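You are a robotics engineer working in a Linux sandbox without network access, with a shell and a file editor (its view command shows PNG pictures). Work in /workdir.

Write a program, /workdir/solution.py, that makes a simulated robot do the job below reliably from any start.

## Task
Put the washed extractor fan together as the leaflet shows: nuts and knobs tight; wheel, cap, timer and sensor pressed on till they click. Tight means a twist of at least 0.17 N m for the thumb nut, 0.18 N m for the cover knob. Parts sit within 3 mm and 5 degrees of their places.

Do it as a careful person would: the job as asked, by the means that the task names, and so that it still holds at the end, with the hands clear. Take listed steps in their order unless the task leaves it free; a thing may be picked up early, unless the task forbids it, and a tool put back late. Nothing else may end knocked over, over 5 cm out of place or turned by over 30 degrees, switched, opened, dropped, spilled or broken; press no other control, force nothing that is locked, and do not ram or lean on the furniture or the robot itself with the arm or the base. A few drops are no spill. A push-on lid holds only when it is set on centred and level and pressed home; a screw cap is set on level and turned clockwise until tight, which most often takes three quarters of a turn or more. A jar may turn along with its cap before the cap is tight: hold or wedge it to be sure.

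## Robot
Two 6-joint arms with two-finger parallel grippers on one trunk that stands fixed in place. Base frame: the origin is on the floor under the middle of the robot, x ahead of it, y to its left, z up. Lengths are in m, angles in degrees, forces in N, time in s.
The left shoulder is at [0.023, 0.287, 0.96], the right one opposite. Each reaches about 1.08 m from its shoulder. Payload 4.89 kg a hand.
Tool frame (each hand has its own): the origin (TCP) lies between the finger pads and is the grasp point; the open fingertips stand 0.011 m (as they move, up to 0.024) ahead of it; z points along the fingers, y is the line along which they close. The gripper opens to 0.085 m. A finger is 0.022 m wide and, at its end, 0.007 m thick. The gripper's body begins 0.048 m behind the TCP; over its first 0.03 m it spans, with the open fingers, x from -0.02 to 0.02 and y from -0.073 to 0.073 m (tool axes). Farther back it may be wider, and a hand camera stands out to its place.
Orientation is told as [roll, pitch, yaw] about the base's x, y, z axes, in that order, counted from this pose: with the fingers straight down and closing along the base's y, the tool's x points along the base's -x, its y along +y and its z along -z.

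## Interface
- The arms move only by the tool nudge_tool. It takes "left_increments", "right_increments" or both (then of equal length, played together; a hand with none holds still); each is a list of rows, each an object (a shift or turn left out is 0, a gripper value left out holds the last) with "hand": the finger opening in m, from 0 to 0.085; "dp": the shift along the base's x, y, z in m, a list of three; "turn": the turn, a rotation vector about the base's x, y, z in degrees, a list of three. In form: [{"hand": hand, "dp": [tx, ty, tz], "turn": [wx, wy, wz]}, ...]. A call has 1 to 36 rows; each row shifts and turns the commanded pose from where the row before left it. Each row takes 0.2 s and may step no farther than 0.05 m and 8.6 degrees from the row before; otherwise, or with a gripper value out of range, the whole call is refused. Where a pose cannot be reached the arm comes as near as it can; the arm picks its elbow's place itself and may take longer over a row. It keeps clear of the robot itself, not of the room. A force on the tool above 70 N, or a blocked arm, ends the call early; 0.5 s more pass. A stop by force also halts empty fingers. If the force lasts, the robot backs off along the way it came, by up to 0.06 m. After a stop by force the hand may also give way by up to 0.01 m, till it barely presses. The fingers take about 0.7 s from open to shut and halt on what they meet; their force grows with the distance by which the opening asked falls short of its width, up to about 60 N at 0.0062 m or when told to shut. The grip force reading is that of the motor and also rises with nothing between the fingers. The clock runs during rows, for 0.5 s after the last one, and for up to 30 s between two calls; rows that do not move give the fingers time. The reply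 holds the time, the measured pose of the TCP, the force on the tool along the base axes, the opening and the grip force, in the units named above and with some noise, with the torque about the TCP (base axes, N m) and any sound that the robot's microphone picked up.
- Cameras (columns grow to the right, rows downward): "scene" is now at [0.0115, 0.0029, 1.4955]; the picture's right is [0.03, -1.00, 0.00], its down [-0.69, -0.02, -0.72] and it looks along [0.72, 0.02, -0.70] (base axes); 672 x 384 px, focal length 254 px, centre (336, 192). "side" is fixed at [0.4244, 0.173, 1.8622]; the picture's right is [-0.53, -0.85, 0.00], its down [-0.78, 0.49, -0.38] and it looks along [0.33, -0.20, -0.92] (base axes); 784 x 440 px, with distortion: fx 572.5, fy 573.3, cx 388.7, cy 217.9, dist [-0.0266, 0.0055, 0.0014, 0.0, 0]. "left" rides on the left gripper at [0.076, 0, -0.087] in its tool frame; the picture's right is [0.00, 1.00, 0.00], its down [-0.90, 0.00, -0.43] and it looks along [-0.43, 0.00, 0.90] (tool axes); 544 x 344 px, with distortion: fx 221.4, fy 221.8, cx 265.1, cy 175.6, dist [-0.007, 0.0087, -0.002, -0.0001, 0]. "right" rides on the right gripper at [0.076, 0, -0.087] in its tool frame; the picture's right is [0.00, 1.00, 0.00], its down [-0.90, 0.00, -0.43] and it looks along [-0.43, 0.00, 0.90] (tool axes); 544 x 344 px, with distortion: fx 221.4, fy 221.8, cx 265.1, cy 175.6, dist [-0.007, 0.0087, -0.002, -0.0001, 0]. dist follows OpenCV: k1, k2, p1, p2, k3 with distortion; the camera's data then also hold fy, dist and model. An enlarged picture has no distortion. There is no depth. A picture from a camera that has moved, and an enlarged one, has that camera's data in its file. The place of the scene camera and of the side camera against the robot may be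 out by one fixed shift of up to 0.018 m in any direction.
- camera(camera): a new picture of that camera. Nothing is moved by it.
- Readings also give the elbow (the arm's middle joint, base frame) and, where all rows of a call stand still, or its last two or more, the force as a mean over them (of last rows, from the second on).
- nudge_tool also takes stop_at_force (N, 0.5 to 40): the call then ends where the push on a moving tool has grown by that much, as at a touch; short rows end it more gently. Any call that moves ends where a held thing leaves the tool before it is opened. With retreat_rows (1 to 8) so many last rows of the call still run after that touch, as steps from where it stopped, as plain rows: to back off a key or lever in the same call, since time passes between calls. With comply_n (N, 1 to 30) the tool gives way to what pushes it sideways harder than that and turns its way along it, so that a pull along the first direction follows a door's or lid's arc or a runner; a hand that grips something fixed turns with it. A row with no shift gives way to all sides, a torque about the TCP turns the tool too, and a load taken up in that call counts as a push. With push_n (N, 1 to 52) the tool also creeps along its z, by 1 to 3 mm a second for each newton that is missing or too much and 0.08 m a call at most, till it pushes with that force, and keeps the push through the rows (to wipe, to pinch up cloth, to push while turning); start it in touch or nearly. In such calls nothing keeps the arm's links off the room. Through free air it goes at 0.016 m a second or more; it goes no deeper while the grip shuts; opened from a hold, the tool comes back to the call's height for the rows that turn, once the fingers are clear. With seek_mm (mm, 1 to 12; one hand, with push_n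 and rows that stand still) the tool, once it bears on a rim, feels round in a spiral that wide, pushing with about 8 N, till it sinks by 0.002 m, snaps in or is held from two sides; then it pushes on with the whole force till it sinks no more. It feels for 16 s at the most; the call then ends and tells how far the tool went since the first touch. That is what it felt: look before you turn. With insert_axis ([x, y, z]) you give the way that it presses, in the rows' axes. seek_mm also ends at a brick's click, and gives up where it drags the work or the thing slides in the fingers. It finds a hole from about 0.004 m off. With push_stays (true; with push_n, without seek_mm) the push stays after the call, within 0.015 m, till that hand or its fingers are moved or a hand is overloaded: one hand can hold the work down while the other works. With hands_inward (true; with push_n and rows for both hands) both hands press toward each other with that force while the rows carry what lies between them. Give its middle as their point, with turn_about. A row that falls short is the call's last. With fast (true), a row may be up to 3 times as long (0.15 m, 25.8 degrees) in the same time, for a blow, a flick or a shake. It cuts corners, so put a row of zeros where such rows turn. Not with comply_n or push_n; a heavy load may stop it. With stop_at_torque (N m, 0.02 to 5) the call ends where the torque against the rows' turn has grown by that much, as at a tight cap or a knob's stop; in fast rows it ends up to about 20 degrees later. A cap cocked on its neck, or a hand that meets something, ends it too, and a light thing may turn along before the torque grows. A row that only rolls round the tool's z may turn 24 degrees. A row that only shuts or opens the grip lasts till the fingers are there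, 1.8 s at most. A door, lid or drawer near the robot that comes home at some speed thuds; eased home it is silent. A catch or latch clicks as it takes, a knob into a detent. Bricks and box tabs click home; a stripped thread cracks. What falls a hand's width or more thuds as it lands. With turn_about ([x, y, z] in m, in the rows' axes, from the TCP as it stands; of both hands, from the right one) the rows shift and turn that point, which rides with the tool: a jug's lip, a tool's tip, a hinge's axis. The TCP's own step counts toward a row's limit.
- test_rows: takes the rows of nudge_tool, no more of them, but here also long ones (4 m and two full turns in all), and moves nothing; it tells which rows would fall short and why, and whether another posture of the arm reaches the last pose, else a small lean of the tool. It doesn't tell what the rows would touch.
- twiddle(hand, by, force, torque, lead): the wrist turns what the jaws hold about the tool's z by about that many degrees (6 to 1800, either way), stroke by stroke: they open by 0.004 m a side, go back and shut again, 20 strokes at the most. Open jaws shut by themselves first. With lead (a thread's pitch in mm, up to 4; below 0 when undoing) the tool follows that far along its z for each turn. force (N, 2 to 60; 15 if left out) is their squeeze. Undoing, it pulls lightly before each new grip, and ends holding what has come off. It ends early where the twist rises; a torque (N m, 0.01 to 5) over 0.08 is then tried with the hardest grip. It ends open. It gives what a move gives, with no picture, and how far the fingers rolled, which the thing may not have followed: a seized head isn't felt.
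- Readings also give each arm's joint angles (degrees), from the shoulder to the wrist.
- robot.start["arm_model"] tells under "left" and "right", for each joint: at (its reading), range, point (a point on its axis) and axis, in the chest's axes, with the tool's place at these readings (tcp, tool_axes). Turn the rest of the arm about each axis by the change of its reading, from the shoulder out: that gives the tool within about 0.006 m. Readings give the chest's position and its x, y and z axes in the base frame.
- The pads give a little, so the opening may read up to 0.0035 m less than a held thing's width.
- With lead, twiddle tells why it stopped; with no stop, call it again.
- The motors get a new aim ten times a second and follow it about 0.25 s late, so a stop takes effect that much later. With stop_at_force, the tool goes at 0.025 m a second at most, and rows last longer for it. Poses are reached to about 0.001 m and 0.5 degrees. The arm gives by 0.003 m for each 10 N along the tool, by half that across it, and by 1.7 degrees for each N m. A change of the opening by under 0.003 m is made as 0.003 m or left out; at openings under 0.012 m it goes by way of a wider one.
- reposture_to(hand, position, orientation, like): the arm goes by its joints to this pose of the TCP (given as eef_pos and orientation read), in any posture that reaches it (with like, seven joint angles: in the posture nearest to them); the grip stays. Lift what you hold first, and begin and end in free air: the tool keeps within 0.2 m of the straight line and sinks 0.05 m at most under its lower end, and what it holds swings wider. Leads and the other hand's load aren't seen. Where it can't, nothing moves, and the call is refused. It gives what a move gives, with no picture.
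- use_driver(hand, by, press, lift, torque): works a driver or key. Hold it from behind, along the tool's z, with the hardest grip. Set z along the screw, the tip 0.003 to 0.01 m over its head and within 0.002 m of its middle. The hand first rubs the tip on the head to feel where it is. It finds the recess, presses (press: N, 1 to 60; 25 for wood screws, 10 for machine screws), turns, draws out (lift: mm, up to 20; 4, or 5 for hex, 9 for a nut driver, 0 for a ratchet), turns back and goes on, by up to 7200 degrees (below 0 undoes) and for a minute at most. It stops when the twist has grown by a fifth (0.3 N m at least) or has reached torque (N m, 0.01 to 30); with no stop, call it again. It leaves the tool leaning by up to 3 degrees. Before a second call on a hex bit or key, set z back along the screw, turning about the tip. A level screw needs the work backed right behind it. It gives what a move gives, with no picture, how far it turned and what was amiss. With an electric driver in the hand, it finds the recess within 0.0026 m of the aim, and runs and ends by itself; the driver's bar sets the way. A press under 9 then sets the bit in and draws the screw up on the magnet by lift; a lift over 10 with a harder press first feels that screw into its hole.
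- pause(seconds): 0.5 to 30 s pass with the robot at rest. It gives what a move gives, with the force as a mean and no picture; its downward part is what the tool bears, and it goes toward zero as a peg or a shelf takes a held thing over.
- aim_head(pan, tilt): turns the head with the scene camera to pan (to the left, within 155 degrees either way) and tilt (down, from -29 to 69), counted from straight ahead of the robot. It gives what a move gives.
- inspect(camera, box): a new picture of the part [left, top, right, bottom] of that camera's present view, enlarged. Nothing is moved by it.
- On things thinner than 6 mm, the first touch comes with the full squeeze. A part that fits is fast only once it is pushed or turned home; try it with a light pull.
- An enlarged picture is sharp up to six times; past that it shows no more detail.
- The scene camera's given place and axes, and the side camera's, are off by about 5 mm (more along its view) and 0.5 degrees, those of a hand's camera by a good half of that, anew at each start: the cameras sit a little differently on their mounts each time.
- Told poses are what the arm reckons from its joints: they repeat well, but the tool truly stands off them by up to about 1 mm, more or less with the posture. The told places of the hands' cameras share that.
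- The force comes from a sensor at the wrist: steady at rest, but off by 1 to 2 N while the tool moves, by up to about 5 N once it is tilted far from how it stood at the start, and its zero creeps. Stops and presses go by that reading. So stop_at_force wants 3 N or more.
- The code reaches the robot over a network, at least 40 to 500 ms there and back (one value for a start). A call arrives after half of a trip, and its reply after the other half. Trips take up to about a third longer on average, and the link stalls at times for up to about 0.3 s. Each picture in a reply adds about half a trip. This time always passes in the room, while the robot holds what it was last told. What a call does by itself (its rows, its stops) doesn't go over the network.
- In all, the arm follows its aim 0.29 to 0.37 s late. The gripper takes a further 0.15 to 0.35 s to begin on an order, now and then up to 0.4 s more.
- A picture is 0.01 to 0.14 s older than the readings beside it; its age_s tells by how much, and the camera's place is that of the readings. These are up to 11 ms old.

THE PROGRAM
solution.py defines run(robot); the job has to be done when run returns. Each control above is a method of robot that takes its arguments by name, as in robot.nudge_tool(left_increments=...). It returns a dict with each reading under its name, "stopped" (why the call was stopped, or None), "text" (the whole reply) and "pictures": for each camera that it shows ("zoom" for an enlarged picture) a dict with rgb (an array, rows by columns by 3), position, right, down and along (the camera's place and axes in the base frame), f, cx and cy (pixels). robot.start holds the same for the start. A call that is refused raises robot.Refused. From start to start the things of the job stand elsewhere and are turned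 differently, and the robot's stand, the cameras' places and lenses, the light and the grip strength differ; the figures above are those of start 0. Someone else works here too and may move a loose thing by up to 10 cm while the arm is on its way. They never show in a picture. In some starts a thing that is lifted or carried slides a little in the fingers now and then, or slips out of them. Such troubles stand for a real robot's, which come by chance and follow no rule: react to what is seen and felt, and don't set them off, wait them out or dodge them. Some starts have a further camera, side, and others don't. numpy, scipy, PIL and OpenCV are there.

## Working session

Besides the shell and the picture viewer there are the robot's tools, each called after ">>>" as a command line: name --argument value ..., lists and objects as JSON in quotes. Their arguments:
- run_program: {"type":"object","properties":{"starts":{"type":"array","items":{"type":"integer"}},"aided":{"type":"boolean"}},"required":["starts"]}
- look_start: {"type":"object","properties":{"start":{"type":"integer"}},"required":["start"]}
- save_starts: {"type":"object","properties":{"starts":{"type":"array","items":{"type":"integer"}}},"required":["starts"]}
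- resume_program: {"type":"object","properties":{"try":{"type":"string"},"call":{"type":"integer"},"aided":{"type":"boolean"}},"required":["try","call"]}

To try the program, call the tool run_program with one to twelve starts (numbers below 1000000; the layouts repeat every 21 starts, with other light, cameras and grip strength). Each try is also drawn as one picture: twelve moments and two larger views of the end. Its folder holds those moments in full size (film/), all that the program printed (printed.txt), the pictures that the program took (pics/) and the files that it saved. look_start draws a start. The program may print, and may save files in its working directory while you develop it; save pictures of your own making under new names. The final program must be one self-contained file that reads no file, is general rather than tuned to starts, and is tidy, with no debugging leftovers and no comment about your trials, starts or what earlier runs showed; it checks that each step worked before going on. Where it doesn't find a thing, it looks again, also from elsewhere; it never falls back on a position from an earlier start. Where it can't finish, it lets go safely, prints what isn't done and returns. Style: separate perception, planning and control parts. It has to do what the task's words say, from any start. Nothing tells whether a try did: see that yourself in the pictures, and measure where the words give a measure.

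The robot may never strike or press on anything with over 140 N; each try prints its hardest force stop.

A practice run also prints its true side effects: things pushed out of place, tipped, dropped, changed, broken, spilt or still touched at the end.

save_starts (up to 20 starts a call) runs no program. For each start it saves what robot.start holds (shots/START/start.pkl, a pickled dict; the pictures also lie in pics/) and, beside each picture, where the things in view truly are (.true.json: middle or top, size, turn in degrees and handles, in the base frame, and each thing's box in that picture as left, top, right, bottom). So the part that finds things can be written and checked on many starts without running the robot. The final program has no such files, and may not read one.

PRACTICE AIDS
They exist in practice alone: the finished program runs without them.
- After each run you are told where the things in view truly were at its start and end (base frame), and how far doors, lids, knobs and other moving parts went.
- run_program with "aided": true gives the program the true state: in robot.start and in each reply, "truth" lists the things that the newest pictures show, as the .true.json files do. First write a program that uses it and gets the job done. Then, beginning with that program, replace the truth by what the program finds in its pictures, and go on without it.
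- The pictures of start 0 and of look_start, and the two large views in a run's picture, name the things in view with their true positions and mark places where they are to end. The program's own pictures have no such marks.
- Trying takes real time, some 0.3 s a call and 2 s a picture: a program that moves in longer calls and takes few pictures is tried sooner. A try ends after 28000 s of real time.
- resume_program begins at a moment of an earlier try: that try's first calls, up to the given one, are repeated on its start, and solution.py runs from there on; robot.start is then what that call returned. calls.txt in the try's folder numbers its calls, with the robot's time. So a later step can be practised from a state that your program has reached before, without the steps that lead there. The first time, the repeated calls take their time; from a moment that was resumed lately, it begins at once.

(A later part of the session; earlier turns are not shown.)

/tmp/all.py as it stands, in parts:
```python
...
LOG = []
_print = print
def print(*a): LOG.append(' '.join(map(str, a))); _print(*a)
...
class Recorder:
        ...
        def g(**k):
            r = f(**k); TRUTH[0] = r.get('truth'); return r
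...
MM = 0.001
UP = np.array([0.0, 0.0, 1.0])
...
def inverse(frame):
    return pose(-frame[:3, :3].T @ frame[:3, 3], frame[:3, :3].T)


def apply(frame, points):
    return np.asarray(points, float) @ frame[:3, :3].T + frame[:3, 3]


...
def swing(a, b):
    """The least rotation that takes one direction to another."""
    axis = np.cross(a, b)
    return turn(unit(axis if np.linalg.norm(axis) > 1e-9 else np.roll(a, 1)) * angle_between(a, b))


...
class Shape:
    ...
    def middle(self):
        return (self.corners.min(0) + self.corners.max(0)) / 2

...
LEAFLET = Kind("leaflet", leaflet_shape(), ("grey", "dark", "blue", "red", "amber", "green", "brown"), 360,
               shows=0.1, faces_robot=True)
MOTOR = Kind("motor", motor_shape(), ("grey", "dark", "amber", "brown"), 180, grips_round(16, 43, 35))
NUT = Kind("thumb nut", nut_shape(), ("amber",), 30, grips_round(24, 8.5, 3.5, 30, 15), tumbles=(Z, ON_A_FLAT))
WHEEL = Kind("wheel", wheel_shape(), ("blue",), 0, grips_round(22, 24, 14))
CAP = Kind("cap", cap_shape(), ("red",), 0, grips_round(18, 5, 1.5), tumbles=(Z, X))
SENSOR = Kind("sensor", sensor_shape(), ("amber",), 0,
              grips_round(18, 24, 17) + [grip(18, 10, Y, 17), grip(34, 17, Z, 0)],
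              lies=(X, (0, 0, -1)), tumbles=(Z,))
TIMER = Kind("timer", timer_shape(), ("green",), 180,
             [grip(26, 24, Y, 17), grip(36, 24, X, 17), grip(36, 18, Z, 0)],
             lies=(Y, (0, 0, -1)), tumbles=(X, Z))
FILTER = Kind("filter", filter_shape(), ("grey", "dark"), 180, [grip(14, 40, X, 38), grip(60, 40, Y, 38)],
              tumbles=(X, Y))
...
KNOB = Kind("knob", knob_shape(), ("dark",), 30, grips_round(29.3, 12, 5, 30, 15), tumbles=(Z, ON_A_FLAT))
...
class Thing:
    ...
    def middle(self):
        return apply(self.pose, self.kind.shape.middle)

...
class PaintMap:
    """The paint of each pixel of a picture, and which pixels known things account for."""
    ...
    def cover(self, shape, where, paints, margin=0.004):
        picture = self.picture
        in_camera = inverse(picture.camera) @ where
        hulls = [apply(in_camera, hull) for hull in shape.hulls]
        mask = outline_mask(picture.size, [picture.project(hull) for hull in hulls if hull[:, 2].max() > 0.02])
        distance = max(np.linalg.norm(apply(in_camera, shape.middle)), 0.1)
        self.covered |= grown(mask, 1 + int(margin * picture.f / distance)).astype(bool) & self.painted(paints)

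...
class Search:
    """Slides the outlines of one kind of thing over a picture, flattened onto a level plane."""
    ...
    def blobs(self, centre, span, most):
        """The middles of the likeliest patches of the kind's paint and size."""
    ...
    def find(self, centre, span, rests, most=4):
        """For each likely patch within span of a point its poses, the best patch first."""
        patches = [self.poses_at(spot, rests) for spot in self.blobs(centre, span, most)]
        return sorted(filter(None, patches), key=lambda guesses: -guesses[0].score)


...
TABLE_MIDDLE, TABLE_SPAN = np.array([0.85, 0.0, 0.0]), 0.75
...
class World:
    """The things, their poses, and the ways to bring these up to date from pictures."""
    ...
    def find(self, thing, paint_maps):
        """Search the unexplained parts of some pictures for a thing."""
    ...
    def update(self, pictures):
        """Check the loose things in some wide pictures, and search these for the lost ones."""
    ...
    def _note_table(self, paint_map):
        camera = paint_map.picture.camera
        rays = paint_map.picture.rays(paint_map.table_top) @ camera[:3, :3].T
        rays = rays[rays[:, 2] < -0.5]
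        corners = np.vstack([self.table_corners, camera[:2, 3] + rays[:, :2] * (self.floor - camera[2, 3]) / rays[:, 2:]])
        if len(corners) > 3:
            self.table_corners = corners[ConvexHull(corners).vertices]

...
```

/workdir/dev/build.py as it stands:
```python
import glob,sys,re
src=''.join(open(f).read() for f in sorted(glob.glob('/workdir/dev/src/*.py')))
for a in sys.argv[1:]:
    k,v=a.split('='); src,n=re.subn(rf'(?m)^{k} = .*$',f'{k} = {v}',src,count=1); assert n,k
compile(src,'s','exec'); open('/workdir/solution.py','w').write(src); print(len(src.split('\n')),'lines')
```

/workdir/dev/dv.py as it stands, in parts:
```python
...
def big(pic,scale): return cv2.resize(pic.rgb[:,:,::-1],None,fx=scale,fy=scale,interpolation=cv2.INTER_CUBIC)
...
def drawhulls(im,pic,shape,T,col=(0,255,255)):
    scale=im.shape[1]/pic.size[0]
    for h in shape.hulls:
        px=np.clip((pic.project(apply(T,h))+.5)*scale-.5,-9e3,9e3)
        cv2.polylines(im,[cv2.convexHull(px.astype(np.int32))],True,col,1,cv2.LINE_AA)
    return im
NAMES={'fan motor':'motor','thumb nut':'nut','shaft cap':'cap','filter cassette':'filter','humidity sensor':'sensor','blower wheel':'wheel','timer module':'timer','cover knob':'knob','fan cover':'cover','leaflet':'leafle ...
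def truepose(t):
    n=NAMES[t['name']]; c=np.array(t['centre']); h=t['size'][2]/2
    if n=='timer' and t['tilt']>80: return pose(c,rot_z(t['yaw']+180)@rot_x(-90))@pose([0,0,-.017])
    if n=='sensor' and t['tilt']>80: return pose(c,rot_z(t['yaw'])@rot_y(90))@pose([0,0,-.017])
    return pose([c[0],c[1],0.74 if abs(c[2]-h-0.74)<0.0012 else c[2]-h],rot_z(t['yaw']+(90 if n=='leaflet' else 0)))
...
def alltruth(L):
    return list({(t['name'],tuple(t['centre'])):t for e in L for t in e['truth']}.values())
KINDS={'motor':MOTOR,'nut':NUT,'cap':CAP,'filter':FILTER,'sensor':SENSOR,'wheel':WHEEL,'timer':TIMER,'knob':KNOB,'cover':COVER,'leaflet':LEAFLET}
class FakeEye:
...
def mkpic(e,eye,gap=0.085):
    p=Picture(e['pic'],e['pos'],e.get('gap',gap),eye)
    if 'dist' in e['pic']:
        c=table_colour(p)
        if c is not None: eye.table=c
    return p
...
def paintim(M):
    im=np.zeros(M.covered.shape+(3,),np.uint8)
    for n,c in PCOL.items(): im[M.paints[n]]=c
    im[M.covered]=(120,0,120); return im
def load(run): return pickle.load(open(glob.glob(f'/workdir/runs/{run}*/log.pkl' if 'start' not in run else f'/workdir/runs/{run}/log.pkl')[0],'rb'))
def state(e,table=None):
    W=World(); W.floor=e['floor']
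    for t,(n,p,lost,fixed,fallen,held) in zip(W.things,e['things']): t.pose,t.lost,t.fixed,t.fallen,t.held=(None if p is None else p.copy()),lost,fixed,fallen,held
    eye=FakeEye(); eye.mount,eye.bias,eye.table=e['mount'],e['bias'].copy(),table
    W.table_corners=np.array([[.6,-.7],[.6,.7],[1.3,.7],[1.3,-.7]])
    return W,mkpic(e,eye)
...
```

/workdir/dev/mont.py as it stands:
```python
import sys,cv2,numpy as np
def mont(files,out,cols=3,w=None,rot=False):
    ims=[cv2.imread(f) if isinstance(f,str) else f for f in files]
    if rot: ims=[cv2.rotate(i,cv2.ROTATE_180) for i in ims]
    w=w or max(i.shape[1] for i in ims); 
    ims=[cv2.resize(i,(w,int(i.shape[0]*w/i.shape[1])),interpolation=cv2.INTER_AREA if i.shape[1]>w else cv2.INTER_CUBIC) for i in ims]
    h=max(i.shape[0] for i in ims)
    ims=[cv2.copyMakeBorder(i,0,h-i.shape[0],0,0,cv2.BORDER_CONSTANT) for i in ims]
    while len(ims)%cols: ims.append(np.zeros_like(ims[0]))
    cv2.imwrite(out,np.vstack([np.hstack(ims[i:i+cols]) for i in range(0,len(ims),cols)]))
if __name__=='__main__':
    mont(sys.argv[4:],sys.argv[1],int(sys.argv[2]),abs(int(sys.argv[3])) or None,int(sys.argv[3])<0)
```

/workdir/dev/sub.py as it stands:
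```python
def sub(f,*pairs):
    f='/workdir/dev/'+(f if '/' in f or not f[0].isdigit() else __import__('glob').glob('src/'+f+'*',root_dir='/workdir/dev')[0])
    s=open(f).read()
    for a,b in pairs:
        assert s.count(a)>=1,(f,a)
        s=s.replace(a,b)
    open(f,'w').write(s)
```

>>> run_program --starts '[0,2,3,5]' --aided true

```text
start 0: the program crashed; ended at 15 s after 8 calls; force stops 0; side effects: none; picture: runs/019_start0/film.png
truly, at the start (base frame, m): fan motor middle [0.851, -0.19, 0.784], turned -162.0 degrees; filter cassette middle [0.786, -0.395, 0.765], turned -123.0 degrees; fan cover middle [0.875, 0.325, 0.798], turned 43.0 degrees; thumb nut middle [0.777, -0.188, 0.746], turned 57.0 degrees; thumb nut middle [0.909, -0.283, 0.746], turned -103.0 degrees; blower wheel middle [0.651, -0.225, 0.756], turned 5.0 degrees; shaft cap middle [0.809, -0.313, 0.746], turned -147.0 degrees; timer module middle [0.662, -0.13, 0.753], turned 66.0 degrees; humidity sensor middle [0.669, -0.359, 0.749], turned 5.0 degrees; cover knob middle [0.688, 0.341, 0.75], turned -52.0 degrees; cover knob middle [0.703, 0.245, 0.75], turned 160.0 degrees
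truly, at the end (base frame, m): fan motor middle [0.851, -0.19, 0.784], turned -162.0 degrees; filter cassette middle [0.786, -0.395, 0.765], turned -123.0 degrees; fan cover middle [0.875, 0.325, 0.798], turned 43.0 degrees; thumb nut middle [0.761, -0.269, 0.746], turned -79.0 degrees; thumb nut middle [0.909, -0.283, 0.746], turned -103.0 degrees; blower wheel middle [0.651, -0.225, 0.756], turned 5.0 degrees; shaft cap middle [0.809, -0.313, 0.746], turned -147.0 degrees; timer module middle [0.662, -0.13, 0.753], turned 66.0 degrees; humidity sensor middle [0.669, -0.359, 0.749], turned 5.0 degrees; cover knob middle [0.688, 0.341, 0.75], turned -52.0 degrees; cover knob middle [0.703, 0.245, 0.75], turned 160.0 degrees; leaflet middle [1.097, -0.123, 0.873], turned -85.0 degrees
Traceback (most recent call last):
  File "solution.py", line 1918, in run
    print(k,'hard' if hard else 'soft',low,'gap %.1f F %.0f'%(gap/MM,F),'slid %.0f'%((arm.tool[2,3]-z-(t['centre'][2]-.7465))/MM),t['tilt'],(arm.reply['stopped'] or '')[:20],flush=True)
    ~~~~~^^^^^^^^^^^^^^^^^^^^^^^^^^^^^^^^^^^^^^^^^^^^^^^^^^^^^^^^^^^^^^^^^^^^^^^^^^^^^^^^^^^^^^^^^^^^^^^^^^^^^^^^^^^^^^^^^^^^^^^^^^^^^^^^^^^^^^^^^^^^^^^^^^^^^^^^^^^^^^^^^^^^^^^^^^^^^^^^
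TypeError: print() got an unexpected keyword argument 'flush'

start 2: the program crashed; ended at 18 s after 8 calls; force stops 0; side effects: fan nut is still touched; picture: runs/019_start2/film.png
truly, at the start (base frame, m): fan motor middle [0.769, -0.154, 0.784], turned -31.0 degrees; filter cassette middle [0.679, -0.157, 0.765], turned -148.0 degrees; fan cover middle [0.843, 0.292, 0.798], turned -171.0 degrees; thumb nut middle [0.623, -0.209, 0.746], turned 51.0 degrees; thumb nut middle [0.855, -0.15, 0.746], turned 41.0 degrees; blower wheel middle [0.899, -0.285, 0.756], turned -18.0 degrees; shaft cap middle [0.658, -0.1, 0.746], turned -152.0 degrees; timer module middle [0.634, 0.031, 0.753], turned 165.0 degrees; humidity sensor middle [0.642, -0.38, 0.749], turned -166.0 degrees; cover knob middle [0.635, 0.218, 0.75], turned -166.0 degrees; cover knob middle [0.642, 0.315, 0.75], turned -82.0 degrees
truly, at the end (base frame, m): fan motor middle [0.769, -0.154, 0.784], turned -31.0 degrees; filter cassette middle [0.679, -0.157, 0.765], turned -148.0 degrees; fan cover middle [0.843, 0.292, 0.798], turned -171.0 degrees; thumb nut middle [0.622, -0.209, 0.806], turned 51.0 degrees; thumb nut middle [0.855, -0.15, 0.746], turned 41.0 degrees; blower wheel middle [0.899, -0.285, 0.756], turned -18.0 degrees; shaft cap middle [0.658, -0.1, 0.746], turned -152.0 degrees; timer module middle [0.634, 0.031, 0.753], turned 165.0 degrees; humidity sensor middle [0.642, -0.38, 0.749], turned -166.0 degrees; cover knob middle [0.635, 0.218, 0.75], turned -166.0 degrees; cover knob middle [0.642, 0.315, 0.75], turned -82.0 degrees
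Traceback (most recent call last):
  File "solution.py", line 1918, in run
    print(k,'hard' if hard else 'soft',low,'gap %.1f F %.0f'%(gap/MM,F),'slid %.0f'%((arm.tool[2,3]-z-(t['centre'][2]-.7465))/MM),t['tilt'],(arm.reply['stopped'] or '')[:20],flush=True)
    ~~~~~^^^^^^^^^^^^^^^^^^^^^^^^^^^^^^^^^^^^^^^^^^^^^^^^^^^^^^^^^^^^^^^^^^^^^^^^^^^^^^^^^^^^^^^^^^^^^^^^^^^^^^^^^^^^^^^^^^^^^^^^^^^^^^^^^^^^^^^^^^^^^^^^^^^^^^^^^^^^^^^^^^^^^^^^^^^^^^^^
TypeError: print() got an unexpected keyword argument 'flush'

start 3: the program crashed; ended at 15 s after 8 calls; force stops 0; side effects: fan nut is still touched; picture: runs/019_start3/film.png
truly, at the start (base frame, m): fan motor middle [0.939, -0.2, 0.784], turned 68.0 degrees; filter cassette middle [0.745, -0.253, 0.765], turned -126.0 degrees; fan cover middle [0.779, 0.287, 0.798], turned 134.0 degrees; thumb nut middle [0.93, -0.395, 0.746], turned -75.0 degrees; thumb nut middle [0.629, -0.279, 0.746], turned -5.0 degrees; blower wheel middle [0.931, -0.052, 0.756], turned 155.0 degrees; shaft cap middle [0.652, -0.497, 0.746], turned 90.0 degrees; timer module middle [0.74, -0.326, 0.753], turned 161.0 degrees; humidity sensor middle [0.658, -0.084, 0.749], turned 0.0 degrees; cover knob middle [0.624, -0.035, 0.75], turned 137.0 degrees; cover knob middle [0.603, 0.306, 0.75], turned -24.0 degrees
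truly, at the end (base frame, m): fan motor middle [0.939, -0.2, 0.784], turned 68.0 degrees; filter cassette middle [0.745, -0.253, 0.765], turned -126.0 degrees; fan cover middle [0.779, 0.287, 0.798], turned 134.0 degrees; thumb nut middle [0.93, -0.395, 0.746], turned -75.0 degrees; thumb nut middle [0.629, -0.279, 0.806], turned -5.0 degrees; blower wheel middle [0.931, -0.052, 0.756], turned 155.0 degrees; shaft cap middle [0.652, -0.497, 0.746], turned 90.0 degrees; timer module middle [0.74, -0.326, 0.753], turned 161.0 degrees; humidity sensor middle [0.658, -0.084, 0.749], turned 0.0 degrees; cover knob middle [0.624, -0.035, 0.75], turned 137.0 degrees; cover knob middle [0.603, 0.306, 0.75], turned -24.0 degrees
Traceback (most recent call last):
  File "solution.py", line 1918, in run
    print(k,'hard' if hard else 'soft',low,'gap %.1f F %.0f'%(gap/MM,F),'slid %.0f'%((arm.tool[2,3]-z-(t['centre'][2]-.7465))/MM),t['tilt'],(arm.reply['stopped'] or '')[:20],flush=True)
    ~~~~~^^^^^^^^^^^^^^^^^^^^^^^^^^^^^^^^^^^^^^^^^^^^^^^^^^^^^^^^^^^^^^^^^^^^^^^^^^^^^^^^^^^^^^^^^^^^^^^^^^^^^^^^^^^^^^^^^^^^^^^^^^^^^^^^^^^^^^^^^^^^^^^^^^^^^^^^^^^^^^^^^^^^^^^^^^^^^^^^
TypeError: print() got an unexpected keyword argument 'flush'

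start 5: the program crashed; ended at 18 s after 8 calls; force stops 0; side effects: fan nut is still touched; picture: runs/019_start5/film.png
truly, at the start (base frame, m): fan motor middle [0.895, -0.27, 0.784], turned 20.0 degrees; filter cassette middle [0.812, -0.408, 0.765], turned 11.0 degrees; fan cover middle [0.844, 0.222, 0.798], turned -4.0 degrees; thumb nut middle [0.701, -0.011, 0.746], turned -59.0 degrees; thumb nut middle [0.674, -0.331, 0.746], turned 120.0 degrees; blower wheel middle [0.848, -0.516, 0.756], turned -167.0 degrees; shaft cap middle [0.873, -0.362, 0.746], turned 26.0 degrees; timer module middle [0.811, -0.214, 0.753], turned 143.0 degrees; humidity sensor middle [0.966, -0.094, 0.749], turned -153.0 degrees; cover knob middle [0.682, 0.106, 0.75], turned -33.0 degrees; cover knob middle [0.668, 0.227, 0.75], turned 96.0 degrees
truly, at the end (base frame, m): fan motor middle [0.895, -0.27, 0.784], turned 20.0 degrees; filter cassette middle [0.812, -0.408, 0.765], turned 11.0 degrees; fan cover middle [0.844, 0.222, 0.798], turned -4.0 degrees; thumb nut middle [0.701, -0.011, 0.746], turned -59.0 degrees; thumb nut middle [0.674, -0.332, 0.806], turned 120.0 degrees; blower wheel middle [0.848, -0.516, 0.756], turned -167.0 degrees; shaft cap middle [0.873, -0.362, 0.746], turned 26.0 degrees; timer module middle [0.811, -0.214, 0.753], turned 143.0 degrees; humidity sensor middle [0.966, -0.094, 0.749], turned -153.0 degrees; cover knob middle [0.682, 0.106, 0.75], turned -33.0 degrees; cover knob middle [0.668, 0.227, 0.75], turned 96.0 degrees
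Traceback (most recent call last):
  File "solution.py", line 1918, in run
    print(k,'hard' if hard else 'soft',low,'gap %.1f F %.0f'%(gap/MM,F),'slid %.0f'%((arm.tool[2,3]-z-(t['centre'][2]-.7465))/MM),t['tilt'],(arm.reply['stopped'] or '')[:20],flush=True)
    ~~~~~^^^^^^^^^^^^^^^^^^^^^^^^^^^^^^^^^^^^^^^^^^^^^^^^^^^^^^^^^^^^^^^^^^^^^^^^^^^^^^^^^^^^^^^^^^^^^^^^^^^^^^^^^^^^^^^^^^^^^^^^^^^^^^^^^^^^^^^^^^^^^^^^^^^^^^^^^^^^^^^^^^^^^^^^^^^^^^^^
TypeError: print() got an unexpected keyword argument 'flush'
```

```bash
cd /workdir/dev; sed -i 's/,flush=True//' x_slip.py; python x_slip.py
```

```text
(no output)
```

>>> run_program --starts '[0,2,3]' --aided true

```text
start 0: the program ran to its end; ended at 35 s after 21 calls; force stops 0; side effects: none; picture: runs/020_start0/film.png
truly, at the start (base frame, m): fan motor middle [0.851, -0.19, 0.784], turned -162.0 degrees; filter cassette middle [0.786, -0.395, 0.765], turned -123.0 degrees; fan cover middle [0.875, 0.325, 0.798], turned 43.0 degrees; thumb nut middle [0.777, -0.188, 0.746], turned 57.0 degrees; thumb nut middle [0.909, -0.283, 0.746], turned -103.0 degrees; blower wheel middle [0.651, -0.225, 0.756], turned 5.0 degrees; shaft cap middle [0.809, -0.313, 0.746], turned -147.0 degrees; timer module middle [0.662, -0.13, 0.753], turned 66.0 degrees; humidity sensor middle [0.669, -0.359, 0.749], turned 5.0 degrees; cover knob middle [0.688, 0.341, 0.75], turned -52.0 degrees; cover knob middle [0.703, 0.245, 0.75], turned 160.0 degrees
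truly, at the end (base frame, m): fan motor middle [0.851, -0.19, 0.784], turned -162.0 degrees; filter cassette middle [0.786, -0.395, 0.765], turned -123.0 degrees; fan cover middle [0.875, 0.325, 0.798], turned 43.0 degrees; thumb nut middle [0.773, -0.173, 0.753], turned 12.0 degrees; thumb nut middle [0.909, -0.283, 0.746], turned -103.0 degrees; blower wheel middle [0.651, -0.225, 0.756], turned 5.0 degrees; shaft cap middle [0.809, -0.313, 0.746], turned -147.0 degrees; timer module middle [0.662, -0.13, 0.753], turned 66.0 degrees; humidity sensor middle [0.669, -0.359, 0.749], turned 5.0 degrees; cover knob middle [0.688, 0.341, 0.75], turned -52.0 degrees; cover knob middle [0.703, 0.245, 0.75], turned 160.0 degrees; leaflet middle [1.097, -0.123, 0.873], turned -85.0 degrees
0 hard 3.5 gap 24.0 F 60 slid 0 0 
1 soft 3.5 gap 24.0 F 17 slid 53 90 stopped in row 5 (ri
tilted

start 2: the program ran to its end; ended at 292 s after 162 calls; force stops 0; side effects: none; picture: runs/020_start2/film.png
truly, at the start (base frame, m): fan motor middle [0.769, -0.154, 0.784], turned -31.0 degrees; filter cassette middle [0.679, -0.157, 0.765], turned -148.0 degrees; fan cover middle [0.843, 0.292, 0.798], turned -171.0 degrees; thumb nut middle [0.623, -0.209, 0.746], turned 51.0 degrees; thumb nut middle [0.855, -0.15, 0.746], turned 41.0 degrees; blower wheel middle [0.899, -0.285, 0.756], turned -18.0 degrees; shaft cap middle [0.658, -0.1, 0.746], turned -152.0 degrees; timer module middle [0.634, 0.031, 0.753], turned 165.0 degrees; humidity sensor middle [0.642, -0.38, 0.749], turned -166.0 degrees; cover knob middle [0.635, 0.218, 0.75], turned -166.0 degrees; cover knob middle [0.642, 0.315, 0.75], turned -82.0 degrees
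truly, at the end (base frame, m): fan motor middle [0.769, -0.154, 0.784], turned -31.0 degrees; filter cassette middle [0.679, -0.157, 0.765], turned -148.0 degrees; fan cover middle [0.843, 0.292, 0.798], turned -171.0 degrees; thumb nut middle [0.62, -0.21, 0.746], turned 48.0 degrees; thumb nut middle [0.855, -0.15, 0.746], turned 41.0 degrees; blower wheel middle [0.899, -0.285, 0.756], turned -18.0 degrees; shaft cap middle [0.658, -0.1, 0.746], turned -152.0 degrees; timer module middle [0.634, 0.031, 0.753], turned 165.0 degrees; humidity sensor middle [0.642, -0.38, 0.749], turned -166.0 degrees; cover knob middle [0.635, 0.218, 0.75], turned -166.0 degrees; cover knob middle [0.642, 0.315, 0.75], turned -82.0 degrees
0 hard 3.5 gap 24.0 F 45 slid -0 0 
1 soft 3.5 gap 24.0 F 17 slid 0 0 
2 hard 1.5 gap 24.0 F 44 slid 0 0 
3 soft 1.5 gap 24.0 F 17 slid -0 0 
4 hard 3.5 gap 24.0 F 45 slid -1 0 
5 soft 3.5 gap 24.0 F 18 slid -0 0 
6 hard 1.5 gap 24.0 F 45 slid -0 0 
7 soft 1.5 gap 24.0 F 18 slid 0 0 
8 hard 3.5 gap 24.0 F 45 slid -0 0 
9 soft 3.5 gap 24.0 F 18 slid -0 1 
10 hard 1.5 gap 24.0 F 45 slid 0 0 
11 soft 1.5 gap 24.0 F 18 slid 0 0 
12 hard 3.5 gap 24.0 F 45 slid -0 0 
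13 soft 3.5 gap 24.0 F 17 slid -0 0 
14 hard 1.5 gap 24.0 F 45 slid -0 0 
15 soft 1.5 gap 24.0 F 17 slid 0 0

start 3: the program ran to its end; ended at 161 s after 101 calls; force stops 0; side effects: none; picture: runs/020_start3/film.png
truly, at the start (base frame, m): fan motor middle [0.939, -0.2, 0.784], turned 68.0 degrees; filter cassette middle [0.745, -0.253, 0.765], turned -126.0 degrees; fan cover middle [0.779, 0.287, 0.798], turned 134.0 degrees; thumb nut middle [0.93, -0.395, 0.746], turned -75.0 degrees; thumb nut middle [0.629, -0.279, 0.746], turned -5.0 degrees; blower wheel middle [0.931, -0.052, 0.756], turned 155.0 degrees; shaft cap middle [0.652, -0.497, 0.746], turned 90.0 degrees; timer module middle [0.74, -0.326, 0.753], turned 161.0 degrees; humidity sensor middle [0.658, -0.084, 0.749], turned 0.0 degrees; cover knob middle [0.624, -0.035, 0.75], turned 137.0 degrees; cover knob middle [0.603, 0.306, 0.75], turned -24.0 degrees
truly, at the end (base frame, m): fan motor middle [0.939, -0.2, 0.784], turned 68.0 degrees; filter cassette middle [0.745, -0.253, 0.765], turned -126.0 degrees; fan cover middle [0.779, 0.287, 0.798], turned 134.0 degrees; thumb nut middle [0.93, -0.395, 0.746], turned -75.0 degrees; thumb nut middle [0.627, -0.284, 0.753], turned -29.0 degrees; blower wheel middle [0.931, -0.052, 0.756], turned 155.0 degrees; shaft cap middle [0.652, -0.497, 0.746], turned 90.0 degrees; timer module middle [0.74, -0.326, 0.753], turned 161.0 degrees; humidity sensor middle [0.658, -0.084, 0.749], turned 0.0 degrees; cover knob middle [0.624, -0.035, 0.75], turned 137.0 degrees; cover knob middle [0.603, 0.306, 0.75], turned -24.0 degrees
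0 hard 3.5 gap 24.0 F 58 slid 0 0 
1 soft 3.5 gap 24.0 F 18 slid 0 0 
2 hard 1.5 gap 24.0 F 59 slid 0 0 
3 soft 1.5 gap 24.0 F 17 slid -1 0 
4 hard 3.5 gap 24.0 F 59 slid 0 0 
5 soft 3.5 gap 24.0 F 17 slid 0 0 
6 hard 1.5 gap 24.0 F 59 slid 0 0 
7 soft 1.5 gap 24.0 F 17 slid 0 0 
8 hard 3.5 gap 24.0 F 59 slid 0 0 
9 soft 3.5 gap 24.0 F 18 slid 53 90 stopped in row 9 (ri
tilted
```

```bash
cd /workdir/dev; python build.py; cat t_plan.py; cat > /tmp/r.py <<'E'
from dv import *
# resting directions from the convex hull
for k in (MOTOR,NUT,WHEEL,CAP,SENSOR,TIMER,FILTER,KNOB):
    c=k.shape.corners; H=ConvexHull(c)
    vol=[(ConvexHull(h).volume,h.mean(0)) for h in k.shape.hulls]; com=sum(v*m for v,m in vol)/sum(v for v,m in vol)
    eq=np.unique(H.equations.round(4),axis=0); out=[]
    for e in eq:
        on=c[np.abs(c@e[:3]+e[3])<2e-4]; R=swing(e[:3],-UP); P=(on-com)@R.T
        try: m=-ConvexHull(P[:,:2]).equations[:,2].max()
        except Exception: continue
        if m>0 and e[0]>=-1e-6 and e[1]>=-1e-6: out.append((e[:3].round(2).tolist(),round(m/MM,1),round(np.degrees(np.arctan2(m,-P[0,2])))))
    print(k.name,com/MM,out)
E
PYTHONPATH=$PYTHONPATH:. python /tmp/r.py
```

```text
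1922 lines
from dv import *
class FArm:
    def __init__(s,st,h): s.side=h; s.linkage=Linkage(st['arm_model'][h],pose(st['chest position']))
def go(k):
    L=survey_log(k); eyes={h:FakeEye() for h in ('left','right')}
    pics=[mkpic(e,eyes[e['hand']]) for e in L[:8]]; T=alltruth(L)
    W=World(); maps=[PaintMap(p) for p in pics]; W.find(W.plate,maps); W.plate.fixed=True
    for m in maps: W._note_table(m)
    for th in W.things[1:]:
        t=[t for t in T if KINDS[NAMES[t['name']]] is th.kind][0]; T.remove(t); th.pose=truepose(t); th.lost=False
    st=pickle.load(open(f'/workdir/shots/0/start.pkl','rb')); arms=[FArm(st,h) for h in('left','right')]
    out=[];t0=time.time()
    for seat in LEAFLET_STEPS:
        th=[t for t in W.things if t.kind is seat.kind and not t.fixed][0]; o=seat.kind.name[-5:]
        for n in range(4):
            try: tr=Planner(W,arms,th).transfer(W.seat_poses(seat))
            except Setback as e: o+=' FAIL'; th.pose=W.seat_poses(seat)[0]; break
            a,b=th.pose@tr.grasp,tr.goal@tr.grasp
            o+=f' {tr.arm.side[0]}{angle_between(a[:3,2],-UP):.0f}/{angle_between(b[:3,2],-UP):.0f}:{tr.cost:.1f}'+('' if tr.seats else f'@{tr.goal[0,3]:.2f},{tr.goal[1,3]:.2f}')
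            th.pose=tr.goal
            if tr.seats: break
        th.fixed=True
        try:
          if seat.torque:
            g=th.kind.grips[0]; arm,y0,y1=Planner(W,arms,th).sweep(apply(th.pose,UP*(g.lowest+.0015+.024)),g.width+.008); o+=f' sw {arm.side[0]}{y0-y1:.0f}'
          if seat.press_gap is not None:
            arm,T_=Planner(W,arms,th).upright_tool(np.r_[th.pose[:2,3],th.corners[:,2].max()+.022],seat.press_gap*MM,range(0,360,15)); o+=f' pr {arm.side[0]}{angle_between(T_[:3,2],-UP):.0f}'
        except Setback as e: o+=' NOROOM'
        out.append(o)
    print(k,W.plate.pose[:2,3],'edge',W.table_corners[:,0].min().round(2),' | '.join(out),f'{time.time()-t0:.0f}s')
import dv; dv.TRACE=0
for k in sys.argv[1:]: go(int(k))
motor [-0.   -0.   18.71] [([0.0, 0.0, -1.0], np.float64(23.8), 52), ([0.0, 0.0, 1.0], np.float64(2.0), 2), ([0.0, 0.74, 0.68], np.float64(7.4), 9), ([0.99, 0.13, -0.0], np.float64(3.1), 7)]
thumb nut [-0.     0.     7.551] [([0.0, 0.0, -1.0], np.float64(6.9), 43), ([-0.0, 0.0, 1.0], np.float64(12.0), 66), ([0.26, 0.97, -0.0], np.float64(3.2), 15), ([0.71, 0.71, -0.0], np.float64(3.2), 15), ([0.97, 0.26, -0.0], np.float64(3.2), 15)]
wheel [-0.   -0.   11.69] [([0.0, 0.0, -1.0], np.float64(45.6), 76), ([0.0, -0.0, 1.0], np.float64(10.9), 28), ([0.13, 0.99, 0.0], np.float64(6.0), 7), ([0.38, 0.92, 0.0], np.float64(6.0), 7), ([0.61, 0.79, 0.0], np.float64(6.0), 7), ([0.79, 0.61, -0.0], np.float64(6.0), 7), ([0.92, 0.38, 0.0], np.float64(6.0), 7), ([0.99, 0.13, -0.0], np.float64(6.0), 7)]
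cap [-0.     0.     5.695] [([0.0, 0.0, -1.0], np.float64(8.9), 57), ([0.0, -0.0, 1.0], np.float64(5.0), 38), ([0.13, 0.96, 0.26], np.float64(0.6), 4), ([0.13, 0.99, 0.0], np.float64(1.2), 7), ([0.37, 0.89, 0.26], np.float64(0.6), 4), ([0.38, 0.92, 0.0], np.float64(1.2), 7), ([0.59, 0.77, 0.26], np.float64(0.6), 4), ([0.61, 0.79, 0.0], np.float64(1.2), 7), ([0.77, 0.59, 0.26], np.float64(0.6), 4), ([0.79, 0.61, -0.0], np.float64(1.2), 7), ([0.89, 0.37, 0.26], np.float64(0.6), 4), ([0.92, 0.38, 0.0], np.float64(1.2), 7), ([0.96, 0.13, 0.26], np.float64(0.6), 4), ([0.99, 0.13, -0.0], np.float64(1.2), 7)]
sensor [-0.     0.    16.771] [([0.0, 0.0, -1.0], np.float64(7.6), 24), ([0.0, -0.0, 1.0], np.float64(6.6), 21), ([0.13, 0.99, 0.0], np.float64(1.2), 7), ([0.38, 0.92, 0.0], np.float64(1.2), 7), ([0.61, 0.79, -0.0], np.float64(1.2), 7), ([0.79, 0.61, 0.0], np.float64(1.2), 7), ([0.92, 0.38, -0.0], np.float64(1.2), 7), ([0.99, 0.13, -0.0], np.float64(1.2), 7)]
timer [-0.   -0.   17.13] [([0.0, 0.0, -1.0], np.float64(13.0), 37), ([0.0, 0.0, 1.0], np.float64(6.0), 18), ([-0.0, 1.0, 0.0], np.float64(16.9), 52), ([1.0, -0.0, 0.0], np.float64(13.0), 36)]
filter [ 0.  0. 25.] [([0.0, 0.0, -1.0], np.float64(7.0), 16), ([0.0, -0.0, 1.0], np.float64(7.0), 16), ([-0.0, 1.0, 0.0], np.float64(7.0), 13), ([1.0, 0.0, 0.0], np.float64(25.0), 74)]
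knob [-0.     0.    11.133] [([0.0, 0.0, -1.0], np.float64(8.9), 39), ([0.0, -0.0, 1.0], np.float64(11.6), 53), ([0.09, 0.7, -0.7], np.float64(0.5), 2), ([0.19, 0.71, -0.68], np.float64(2.3), 10), ([0.26, 0.97, -0.0], np.float64(3.9), 15), ([0.27, 0.66, -0.7], np.float64(0.5), 2), ([0.43, 0.56, -0.7], np.float64(0.5), 2), ([0.52, 0.52, -0.68], np.float64(2.3), 10), ([0.56, 0.43, -0.7], np.float64(0.5), 2), ([0.66, 0.27, -0.7], np.float64(0.5), 2), ([0.7, 0.09, -0.7], np.float64(0.5), 2), ([0.71, 0.71, 0.0], np.float64(3.9), 15), ([0.71, 0.19, -0.68], np.float64(2.3), 10), ([0.97, 0.26, -0.0], np.float64(3.9), 15)]
```

```bash
cd /workdir/dev; head -30 ../runs/018_start1/trace.txt | cut -c1-200; cat > /tmp/v.py <<'E'
from dv import *
L=load('018_start1'); print(len(L))
ims=[]
for i in (4,9,13,17):
    e=L[i]; W,p=state(e); im=big(p,1)
    t=[t for x in L if x['truth'] for t in x['truth'] if t['name']=='leaflet'][0]
    drawhulls(im,p,LEAFLET.shape,inverse(p.camera)@truepose(t)); ims.append(im)
print(t)
cv2.imwrite('/tmp/a.png',np.vstack([np.hstack(ims[:2]),np.hstack(ims[2:])]))
E
PYTHONPATH=$PYTHONPATH:. python /tmp/v.py
```

```text
  [11] found base plate [0.8173 0.0515 0.8085] 0.47
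  [11] found cover [0.8498 0.3396 0.7983] 0.63
  [11] not found leaflet  0.00
  [11] found wheel [ 0.8108 -0.3193  0.756 ] 0.68
  [11] found timer [ 0.7281 -0.1282  0.753 ] 0.69
  [11] found cap [1.55 0.17 0.75] 0.56
  [11] found sensor [0.6686 0.0962 0.749 ] 0.46
  [11] found thumb nut [0.6723 0.2075 0.7465] 0.56
  [11] found thumb nut [ 0.8698 -0.1143  0.7465] 0.46
  [11] found filter [ 0.6845 -0.3707  0.765 ] 0.60
  [11] found motor [0.9466 0.0511 0.784 ] 0.49
  [11] found knob [0.6771 0.4    0.75  ] 0.52
  [11] found knob [0.6393 0.2983 0.75  ] 0.49
    [19] confirm base plate score 0.92 shown 1.00 support 0.73 share 0.51 moved [-5.29 -0.55]
    [19] confirm wheel score 0.91 shown 1.00 support 0.76 share 0.84 moved [-1.08 -0.32]
    [19] confirm timer score 0.75 shown 1.00 support 0.87 share 0.95 moved [-2.98 -2.4 ]
    [19] confirm sensor score 0.72 shown 1.00 support 0.62 share 0.66 moved [-1.19 -3.52]
    [19] confirm thumb nut score 0.85 shown 1.00 support 0.84 share 0.61 moved [-5.07  3.18]
    [19] confirm thumb nut score 0.84 shown 1.00 support 0.78 share 0.61 moved [-2.61  3.26]
    [19] confirm filter score 0.85 shown 1.00 support 0.83 share 0.88 moved [-0.58 -0.04]
    [19] confirm motor score 0.88 shown 0.84 support 0.71 share 0.58 moved [-2.26 -3.58]
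    [19] confirm knob score 0.63 shown 1.00 support 0.78 share 0.66 moved [-1.94 -1.62]
    [19] confirm knob score 0.78 shown 1.00 support 0.84 share 0.63 moved [-0.12 -5.72]
  [19] not found leaflet  0.00
    [29] confirm base plate score 0.80 shown 1.00 support 0.72 share 0.59 moved [ 2.63 -1.93]
    [29] confirm cover score 0.95 shown 1.00 support 0.85 share 0.64 moved [-0.1  -0.04]
    [29] confirm wheel score 0.94 shown 1.00 support 0.80 share 0.83 moved [1.04 0.35]
    [29] confirm timer score 0.78 shown 1.00 support 0.78 share 0.94 moved [4.72 2.77]
    [29] confirm sensor score 0.84 shown 1.00 support 0.65 share 0.66 moved [ 0.38 -0.79]
    [29] confirm thumb nut score 0.79 shown 1.00 support 0.55 share 0.61 moved [ 3.75 -1.77]
38
{'name': 'leaflet', 'centre': [1.195, -0.055, 0.873], 'size': [0.42, 0.193, 0.265], 'yaw': -86.0, 'tilt': 0, 'foot_top_z': [0.74, 1.005]}
```

View /tmp/a.png

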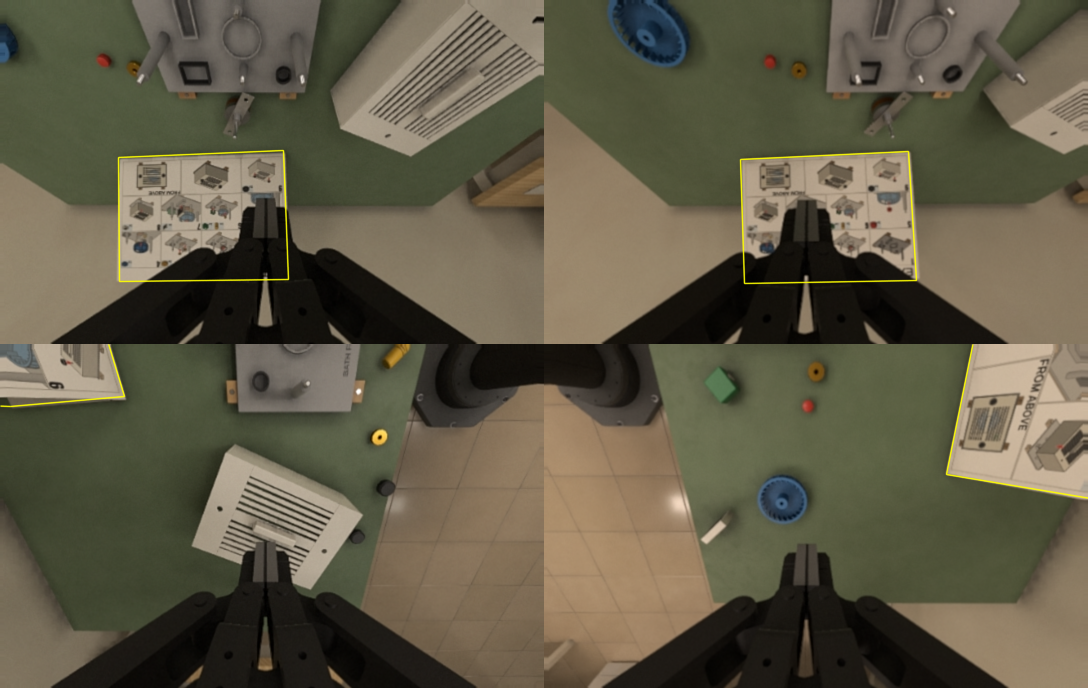

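```bash
cd /workdir/dev; cat > /tmp/v.py <<'E'
from dv import *
import dv; dv.TRACE=3
L=load('018_start1')
eyes={h:FakeEye() for h in ('left','right')}
P=[mkpic(e,eyes[e['hand']]) for e in L[:12]][2:]
W=World(); M=[PaintMap(p) for p in P]
for t in W.things[:2]:
    W.find(t,M)
    for m in M: m.cover(t.kind.shape,t.pose,t.kind.paints)
for i,m in enumerate(M):
    S=Search(m,LEAFLET,.74); print(i,S.blobs(TABLE_MIDDLE,TABLE_SPAN,4).round(2).tolist(),[(round(g[0].score,2),apply(g[0].pose,LEAFLET.shape.middle)[:2].round(2).tolist()) for g in S.find(TABLE_MIDDLE,TABLE_SPAN,LEAFLET.lies)])
W.find(W.things[2],M); print('\n'.join(LOG[-8:]))
cv2.imwrite('/tmp/a.png',np.hstack([paintim(M[2]),paintim(M[7])]))
E
PYTHONPATH=$PYTHONPATH:. python /tmp/v.py; cat t_survey.py; ls ../shots | head -30 | tr '\n' ' '
```

```text
0 [] []
1 [[1.07, 0.04]] [(0.4, [1.18, -0.06])]
2 [[1.16, -0.09]] [(0.72, [1.14, -0.08])]
3 [] []
4 [] []
5 [[1.12, 0.09]] [(0.36, [1.17, 0.08])]
6 [[1.12, 0.0]] [(0.62, [1.15, -0.04])]
7 [[1.16, 0.04]] [(0.68, [1.14, -0.04])]
8 [] []
9 [] []
6 [[1.12, 0.0]] [(0.62, [1.15, -0.04])]
7 [[1.16, 0.04]] [(0.68, [1.14, -0.04])]
8 [] []
9 [] []
      [-1] find leaflet [ 1.14 -0.08] 30.25 score 0.72 support 0.23 share 0.60 merit 0.13
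      [-1] find leaflet [ 1.15 -0.06] 22.00 score 0.68 support 0.25 share 0.62 merit 0.14
      [-1] find leaflet [ 1.16 -0.04] -10.85 score 0.62 support 0.28 share 0.41 merit 0.11
  [-1] not found leaflet  0.00
from dv import *
import dv
def go(k,verbose=False):
    dv.VERBOSE=verbose
    L=survey_log(k); eyes={h:FakeEye() for h in ('left','right')}
    pics=[mkpic(e,eyes[e['hand']]) for e in L[:8]]; T=alltruth(L)
    W=World(); maps=[PaintMap(p) for p in pics]; out=[]; t0=time.time()
    for th in W.things:
        if W.find(th,maps,TABLE_MIDDLE,TABLE_SPAN):
            for m in maps: m.cover(th.kind.shape,th.pose,th.kind.paints,0.008)
            c=[t for t in T if KINDS[NAMES[t['name']]] is th.kind]
            if c: out.append(f"{th.kind.name[:5]} {min(np.linalg.norm(np.array(t['centre'][:2])-th.middle[:2]) for t in c)*1000:.0f}")
            else: out.append(f"plate {th.middle[:2]} {heading(th.pose[:3,0]):.0f}")
        else: out.append(th.kind.name+' NONE')
    print(k,' | '.join(out),f'{time.time()-t0:.0f}s')
    return W,maps
if __name__=='__main__':
    for k in sys.argv[2:]: go(int(k),sys.argv[1]=='v')
0 1 10 11 12 13 14 15 16 17 18 19 2 3 4 5 6 7 8 9 
```

View /tmp/a.png

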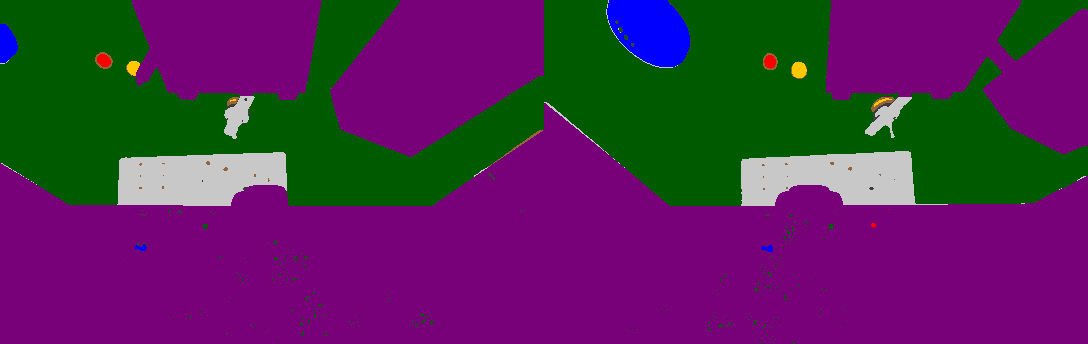

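```bash
cd /workdir/dev; python - <<'E'
from sub import sub
sub('24',("shows=0.1,","shows=0.03,"))
sub('40',("""        paint_maps = [PaintMap(picture) for picture in pictures]
        for searching""","""        paint_maps = [PaintMap(picture) for picture in pictures]
        for paint_map in paint_maps:
            self._note_table(paint_map)
        for searching"""),("""thing.kind.paints)
        for paint_map in paint_maps:
            self._note_table(paint_map)
""","""thing.kind.paints)
"""))
E
cat > t_survey.py <<'E'
from dv import *
import dv; dv.TRACE=0
def go(run):
    L=load(run); eyes={h:FakeEye() for h in ('left','right')}
    S=L[:8] if run<'015' else L[2:12]
    pics=[mkpic(e,eyes[e['hand']]) for e in S]; T=alltruth([e for e in S if e['truth']])
    W=World(); t0=time.time(); W.update(pics); out=[]
    for th in W.things[1:]:
        c=[t for t in T if KINDS[NAMES[t['name']]] is th.kind]
        d=999 if th.lost else min(np.linalg.norm(np.array(t['centre'][:2])-th.middle[:2]) for t in c)*1000
        if d>15 or th.kind is LEAFLET: out.append(f"{th.kind.name[:5]} {d:.0f}")
    print(run,W.plate.lost,' | '.join(out),f'{time.time()-t0:.0f}s',flush=True) if 0 else dv._print(run,W.plate.lost,' | '.join(out),f'{time.time()-t0:.0f}s',W.table_corners.min(0),W.table_corners.max(0))
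for r in sys.argv[1:]: go(r)
E
(python t_survey.py 018_start{0,1,2,3,4,5} 014_start{6,7,8} > /tmp/o1 &  python t_survey.py 014_start{1,2,3,4,5,9,10,11,12} > /tmp/o2; wait; cat /tmp/o1 /tmp/o2)
```

```text
018_start0 False leafl 15 20s [ 0.622 -0.655] [1.381 0.661]Traceback (most recent call last):
  File "/workdir/dev/t_survey.py", line 13, in <module>
    for r in sys.argv[1:]: go(r)
                           ~~^^^
  File "/workdir/dev/t_survey.py", line 10, in go
    d=999 if th.lost else min(np.linalg.norm(np.array(t['centre'][:2])-th.middle[:2]) for t in c)*1000
                          ~~~^^^^^^^^^^^^^^^^^^^^^^^^^^^^^^^^^^^^^^^^^^^^^^^^^^^^^^^^^^^^^^^^^^^^
ValueError: min() iterable argument is empty
Traceback (most recent call last):
  File "/workdir/dev/t_survey.py", line 13, in <module>
    for r in sys.argv[1:]: go(r)
                           ~~^^^
  File "/workdir/dev/t_survey.py", line 10, in go
    d=999 if th.lost else min(np.linalg.norm(np.array(t['centre'][:2])-th.middle[:2]) for t in c)*1000
                          ~~~^^^^^^^^^^^^^^^^^^^^^^^^^^^^^^^^^^^^^^^^^^^^^^^^^^^^^^^^^^^^^^^^^^^^
ValueError: min() iterable argument is empty
```

```bash
cd /workdir/dev; sed -i "s/T=alltruth(\[e for e in S if e\['truth'\]\])/T=alltruth([e for e in L if e['truth']])/; s/for t in c)\*1000/for t in c or [dict(centre=[0,0])])*1000/" t_survey.py; sed -i 's/def go(run):/def go(run):\n    run=str(run)/' t_survey.py; (python t_survey.py 018_start{1,2,3,4,5} 014_start{6,7,8} > /tmp/o1 &  python t_survey.py 014_start{1,2,3,4,5,9,10,11,12} > /tmp/o2; wait; cat /tmp/o1 /tmp/o2)
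```

```text
018_start1 False leafl 4 18s [ 0.622 -0.597] [1.382 0.707]
018_start2 False leafl 4 | senso 310 | thumb 171 17s [ 0.57  -0.606] [1.321 0.715]
018_start3 False leafl 6 19s [ 0.571 -0.704] [1.323 0.601]
018_start4 False leafl 7 17s [ 0.622 -0.613] [1.382 0.71 ]
018_start5 False leafl 6 17s [ 0.621 -0.7  ] [1.374 0.614]
014_start6 False leafl 5 16s [ 0.575 -0.65 ] [1.322 0.656]
014_start7 False leafl 1 14s [ 0.571 -0.7  ] [1.315 0.6  ]
014_start8 False leafl 5 16s [ 0.574 -0.605] [1.327 0.711]
014_start1 False leafl 3 16s [ 0.621 -0.596] [1.384 0.704]
014_start2 False leafl 3 | senso 309 | thumb 169 15s [ 0.571 -0.607] [1.322 0.705]
014_start3 False leafl 1 16s [ 0.572 -0.704] [1.32  0.602]
014_start4 False leafl 2 15s [ 0.621 -0.612] [1.385 0.709]
014_start5 False leafl 2 13s [ 0.621 -0.699] [1.384 0.616]
014_start9 False leafl 5 | senso 346 | thumb 315 15s [ 0.57  -0.603] [1.315 0.698]
014_start10 False leafl 4 15s [ 0.573 -0.653] [1.317 0.652]
014_start11 False leafl 8 16s [ 0.571 -0.655] [1.322 0.659]
014_start12 False leafl 3 16s [ 0.568 -0.657] [1.319 0.651]
```

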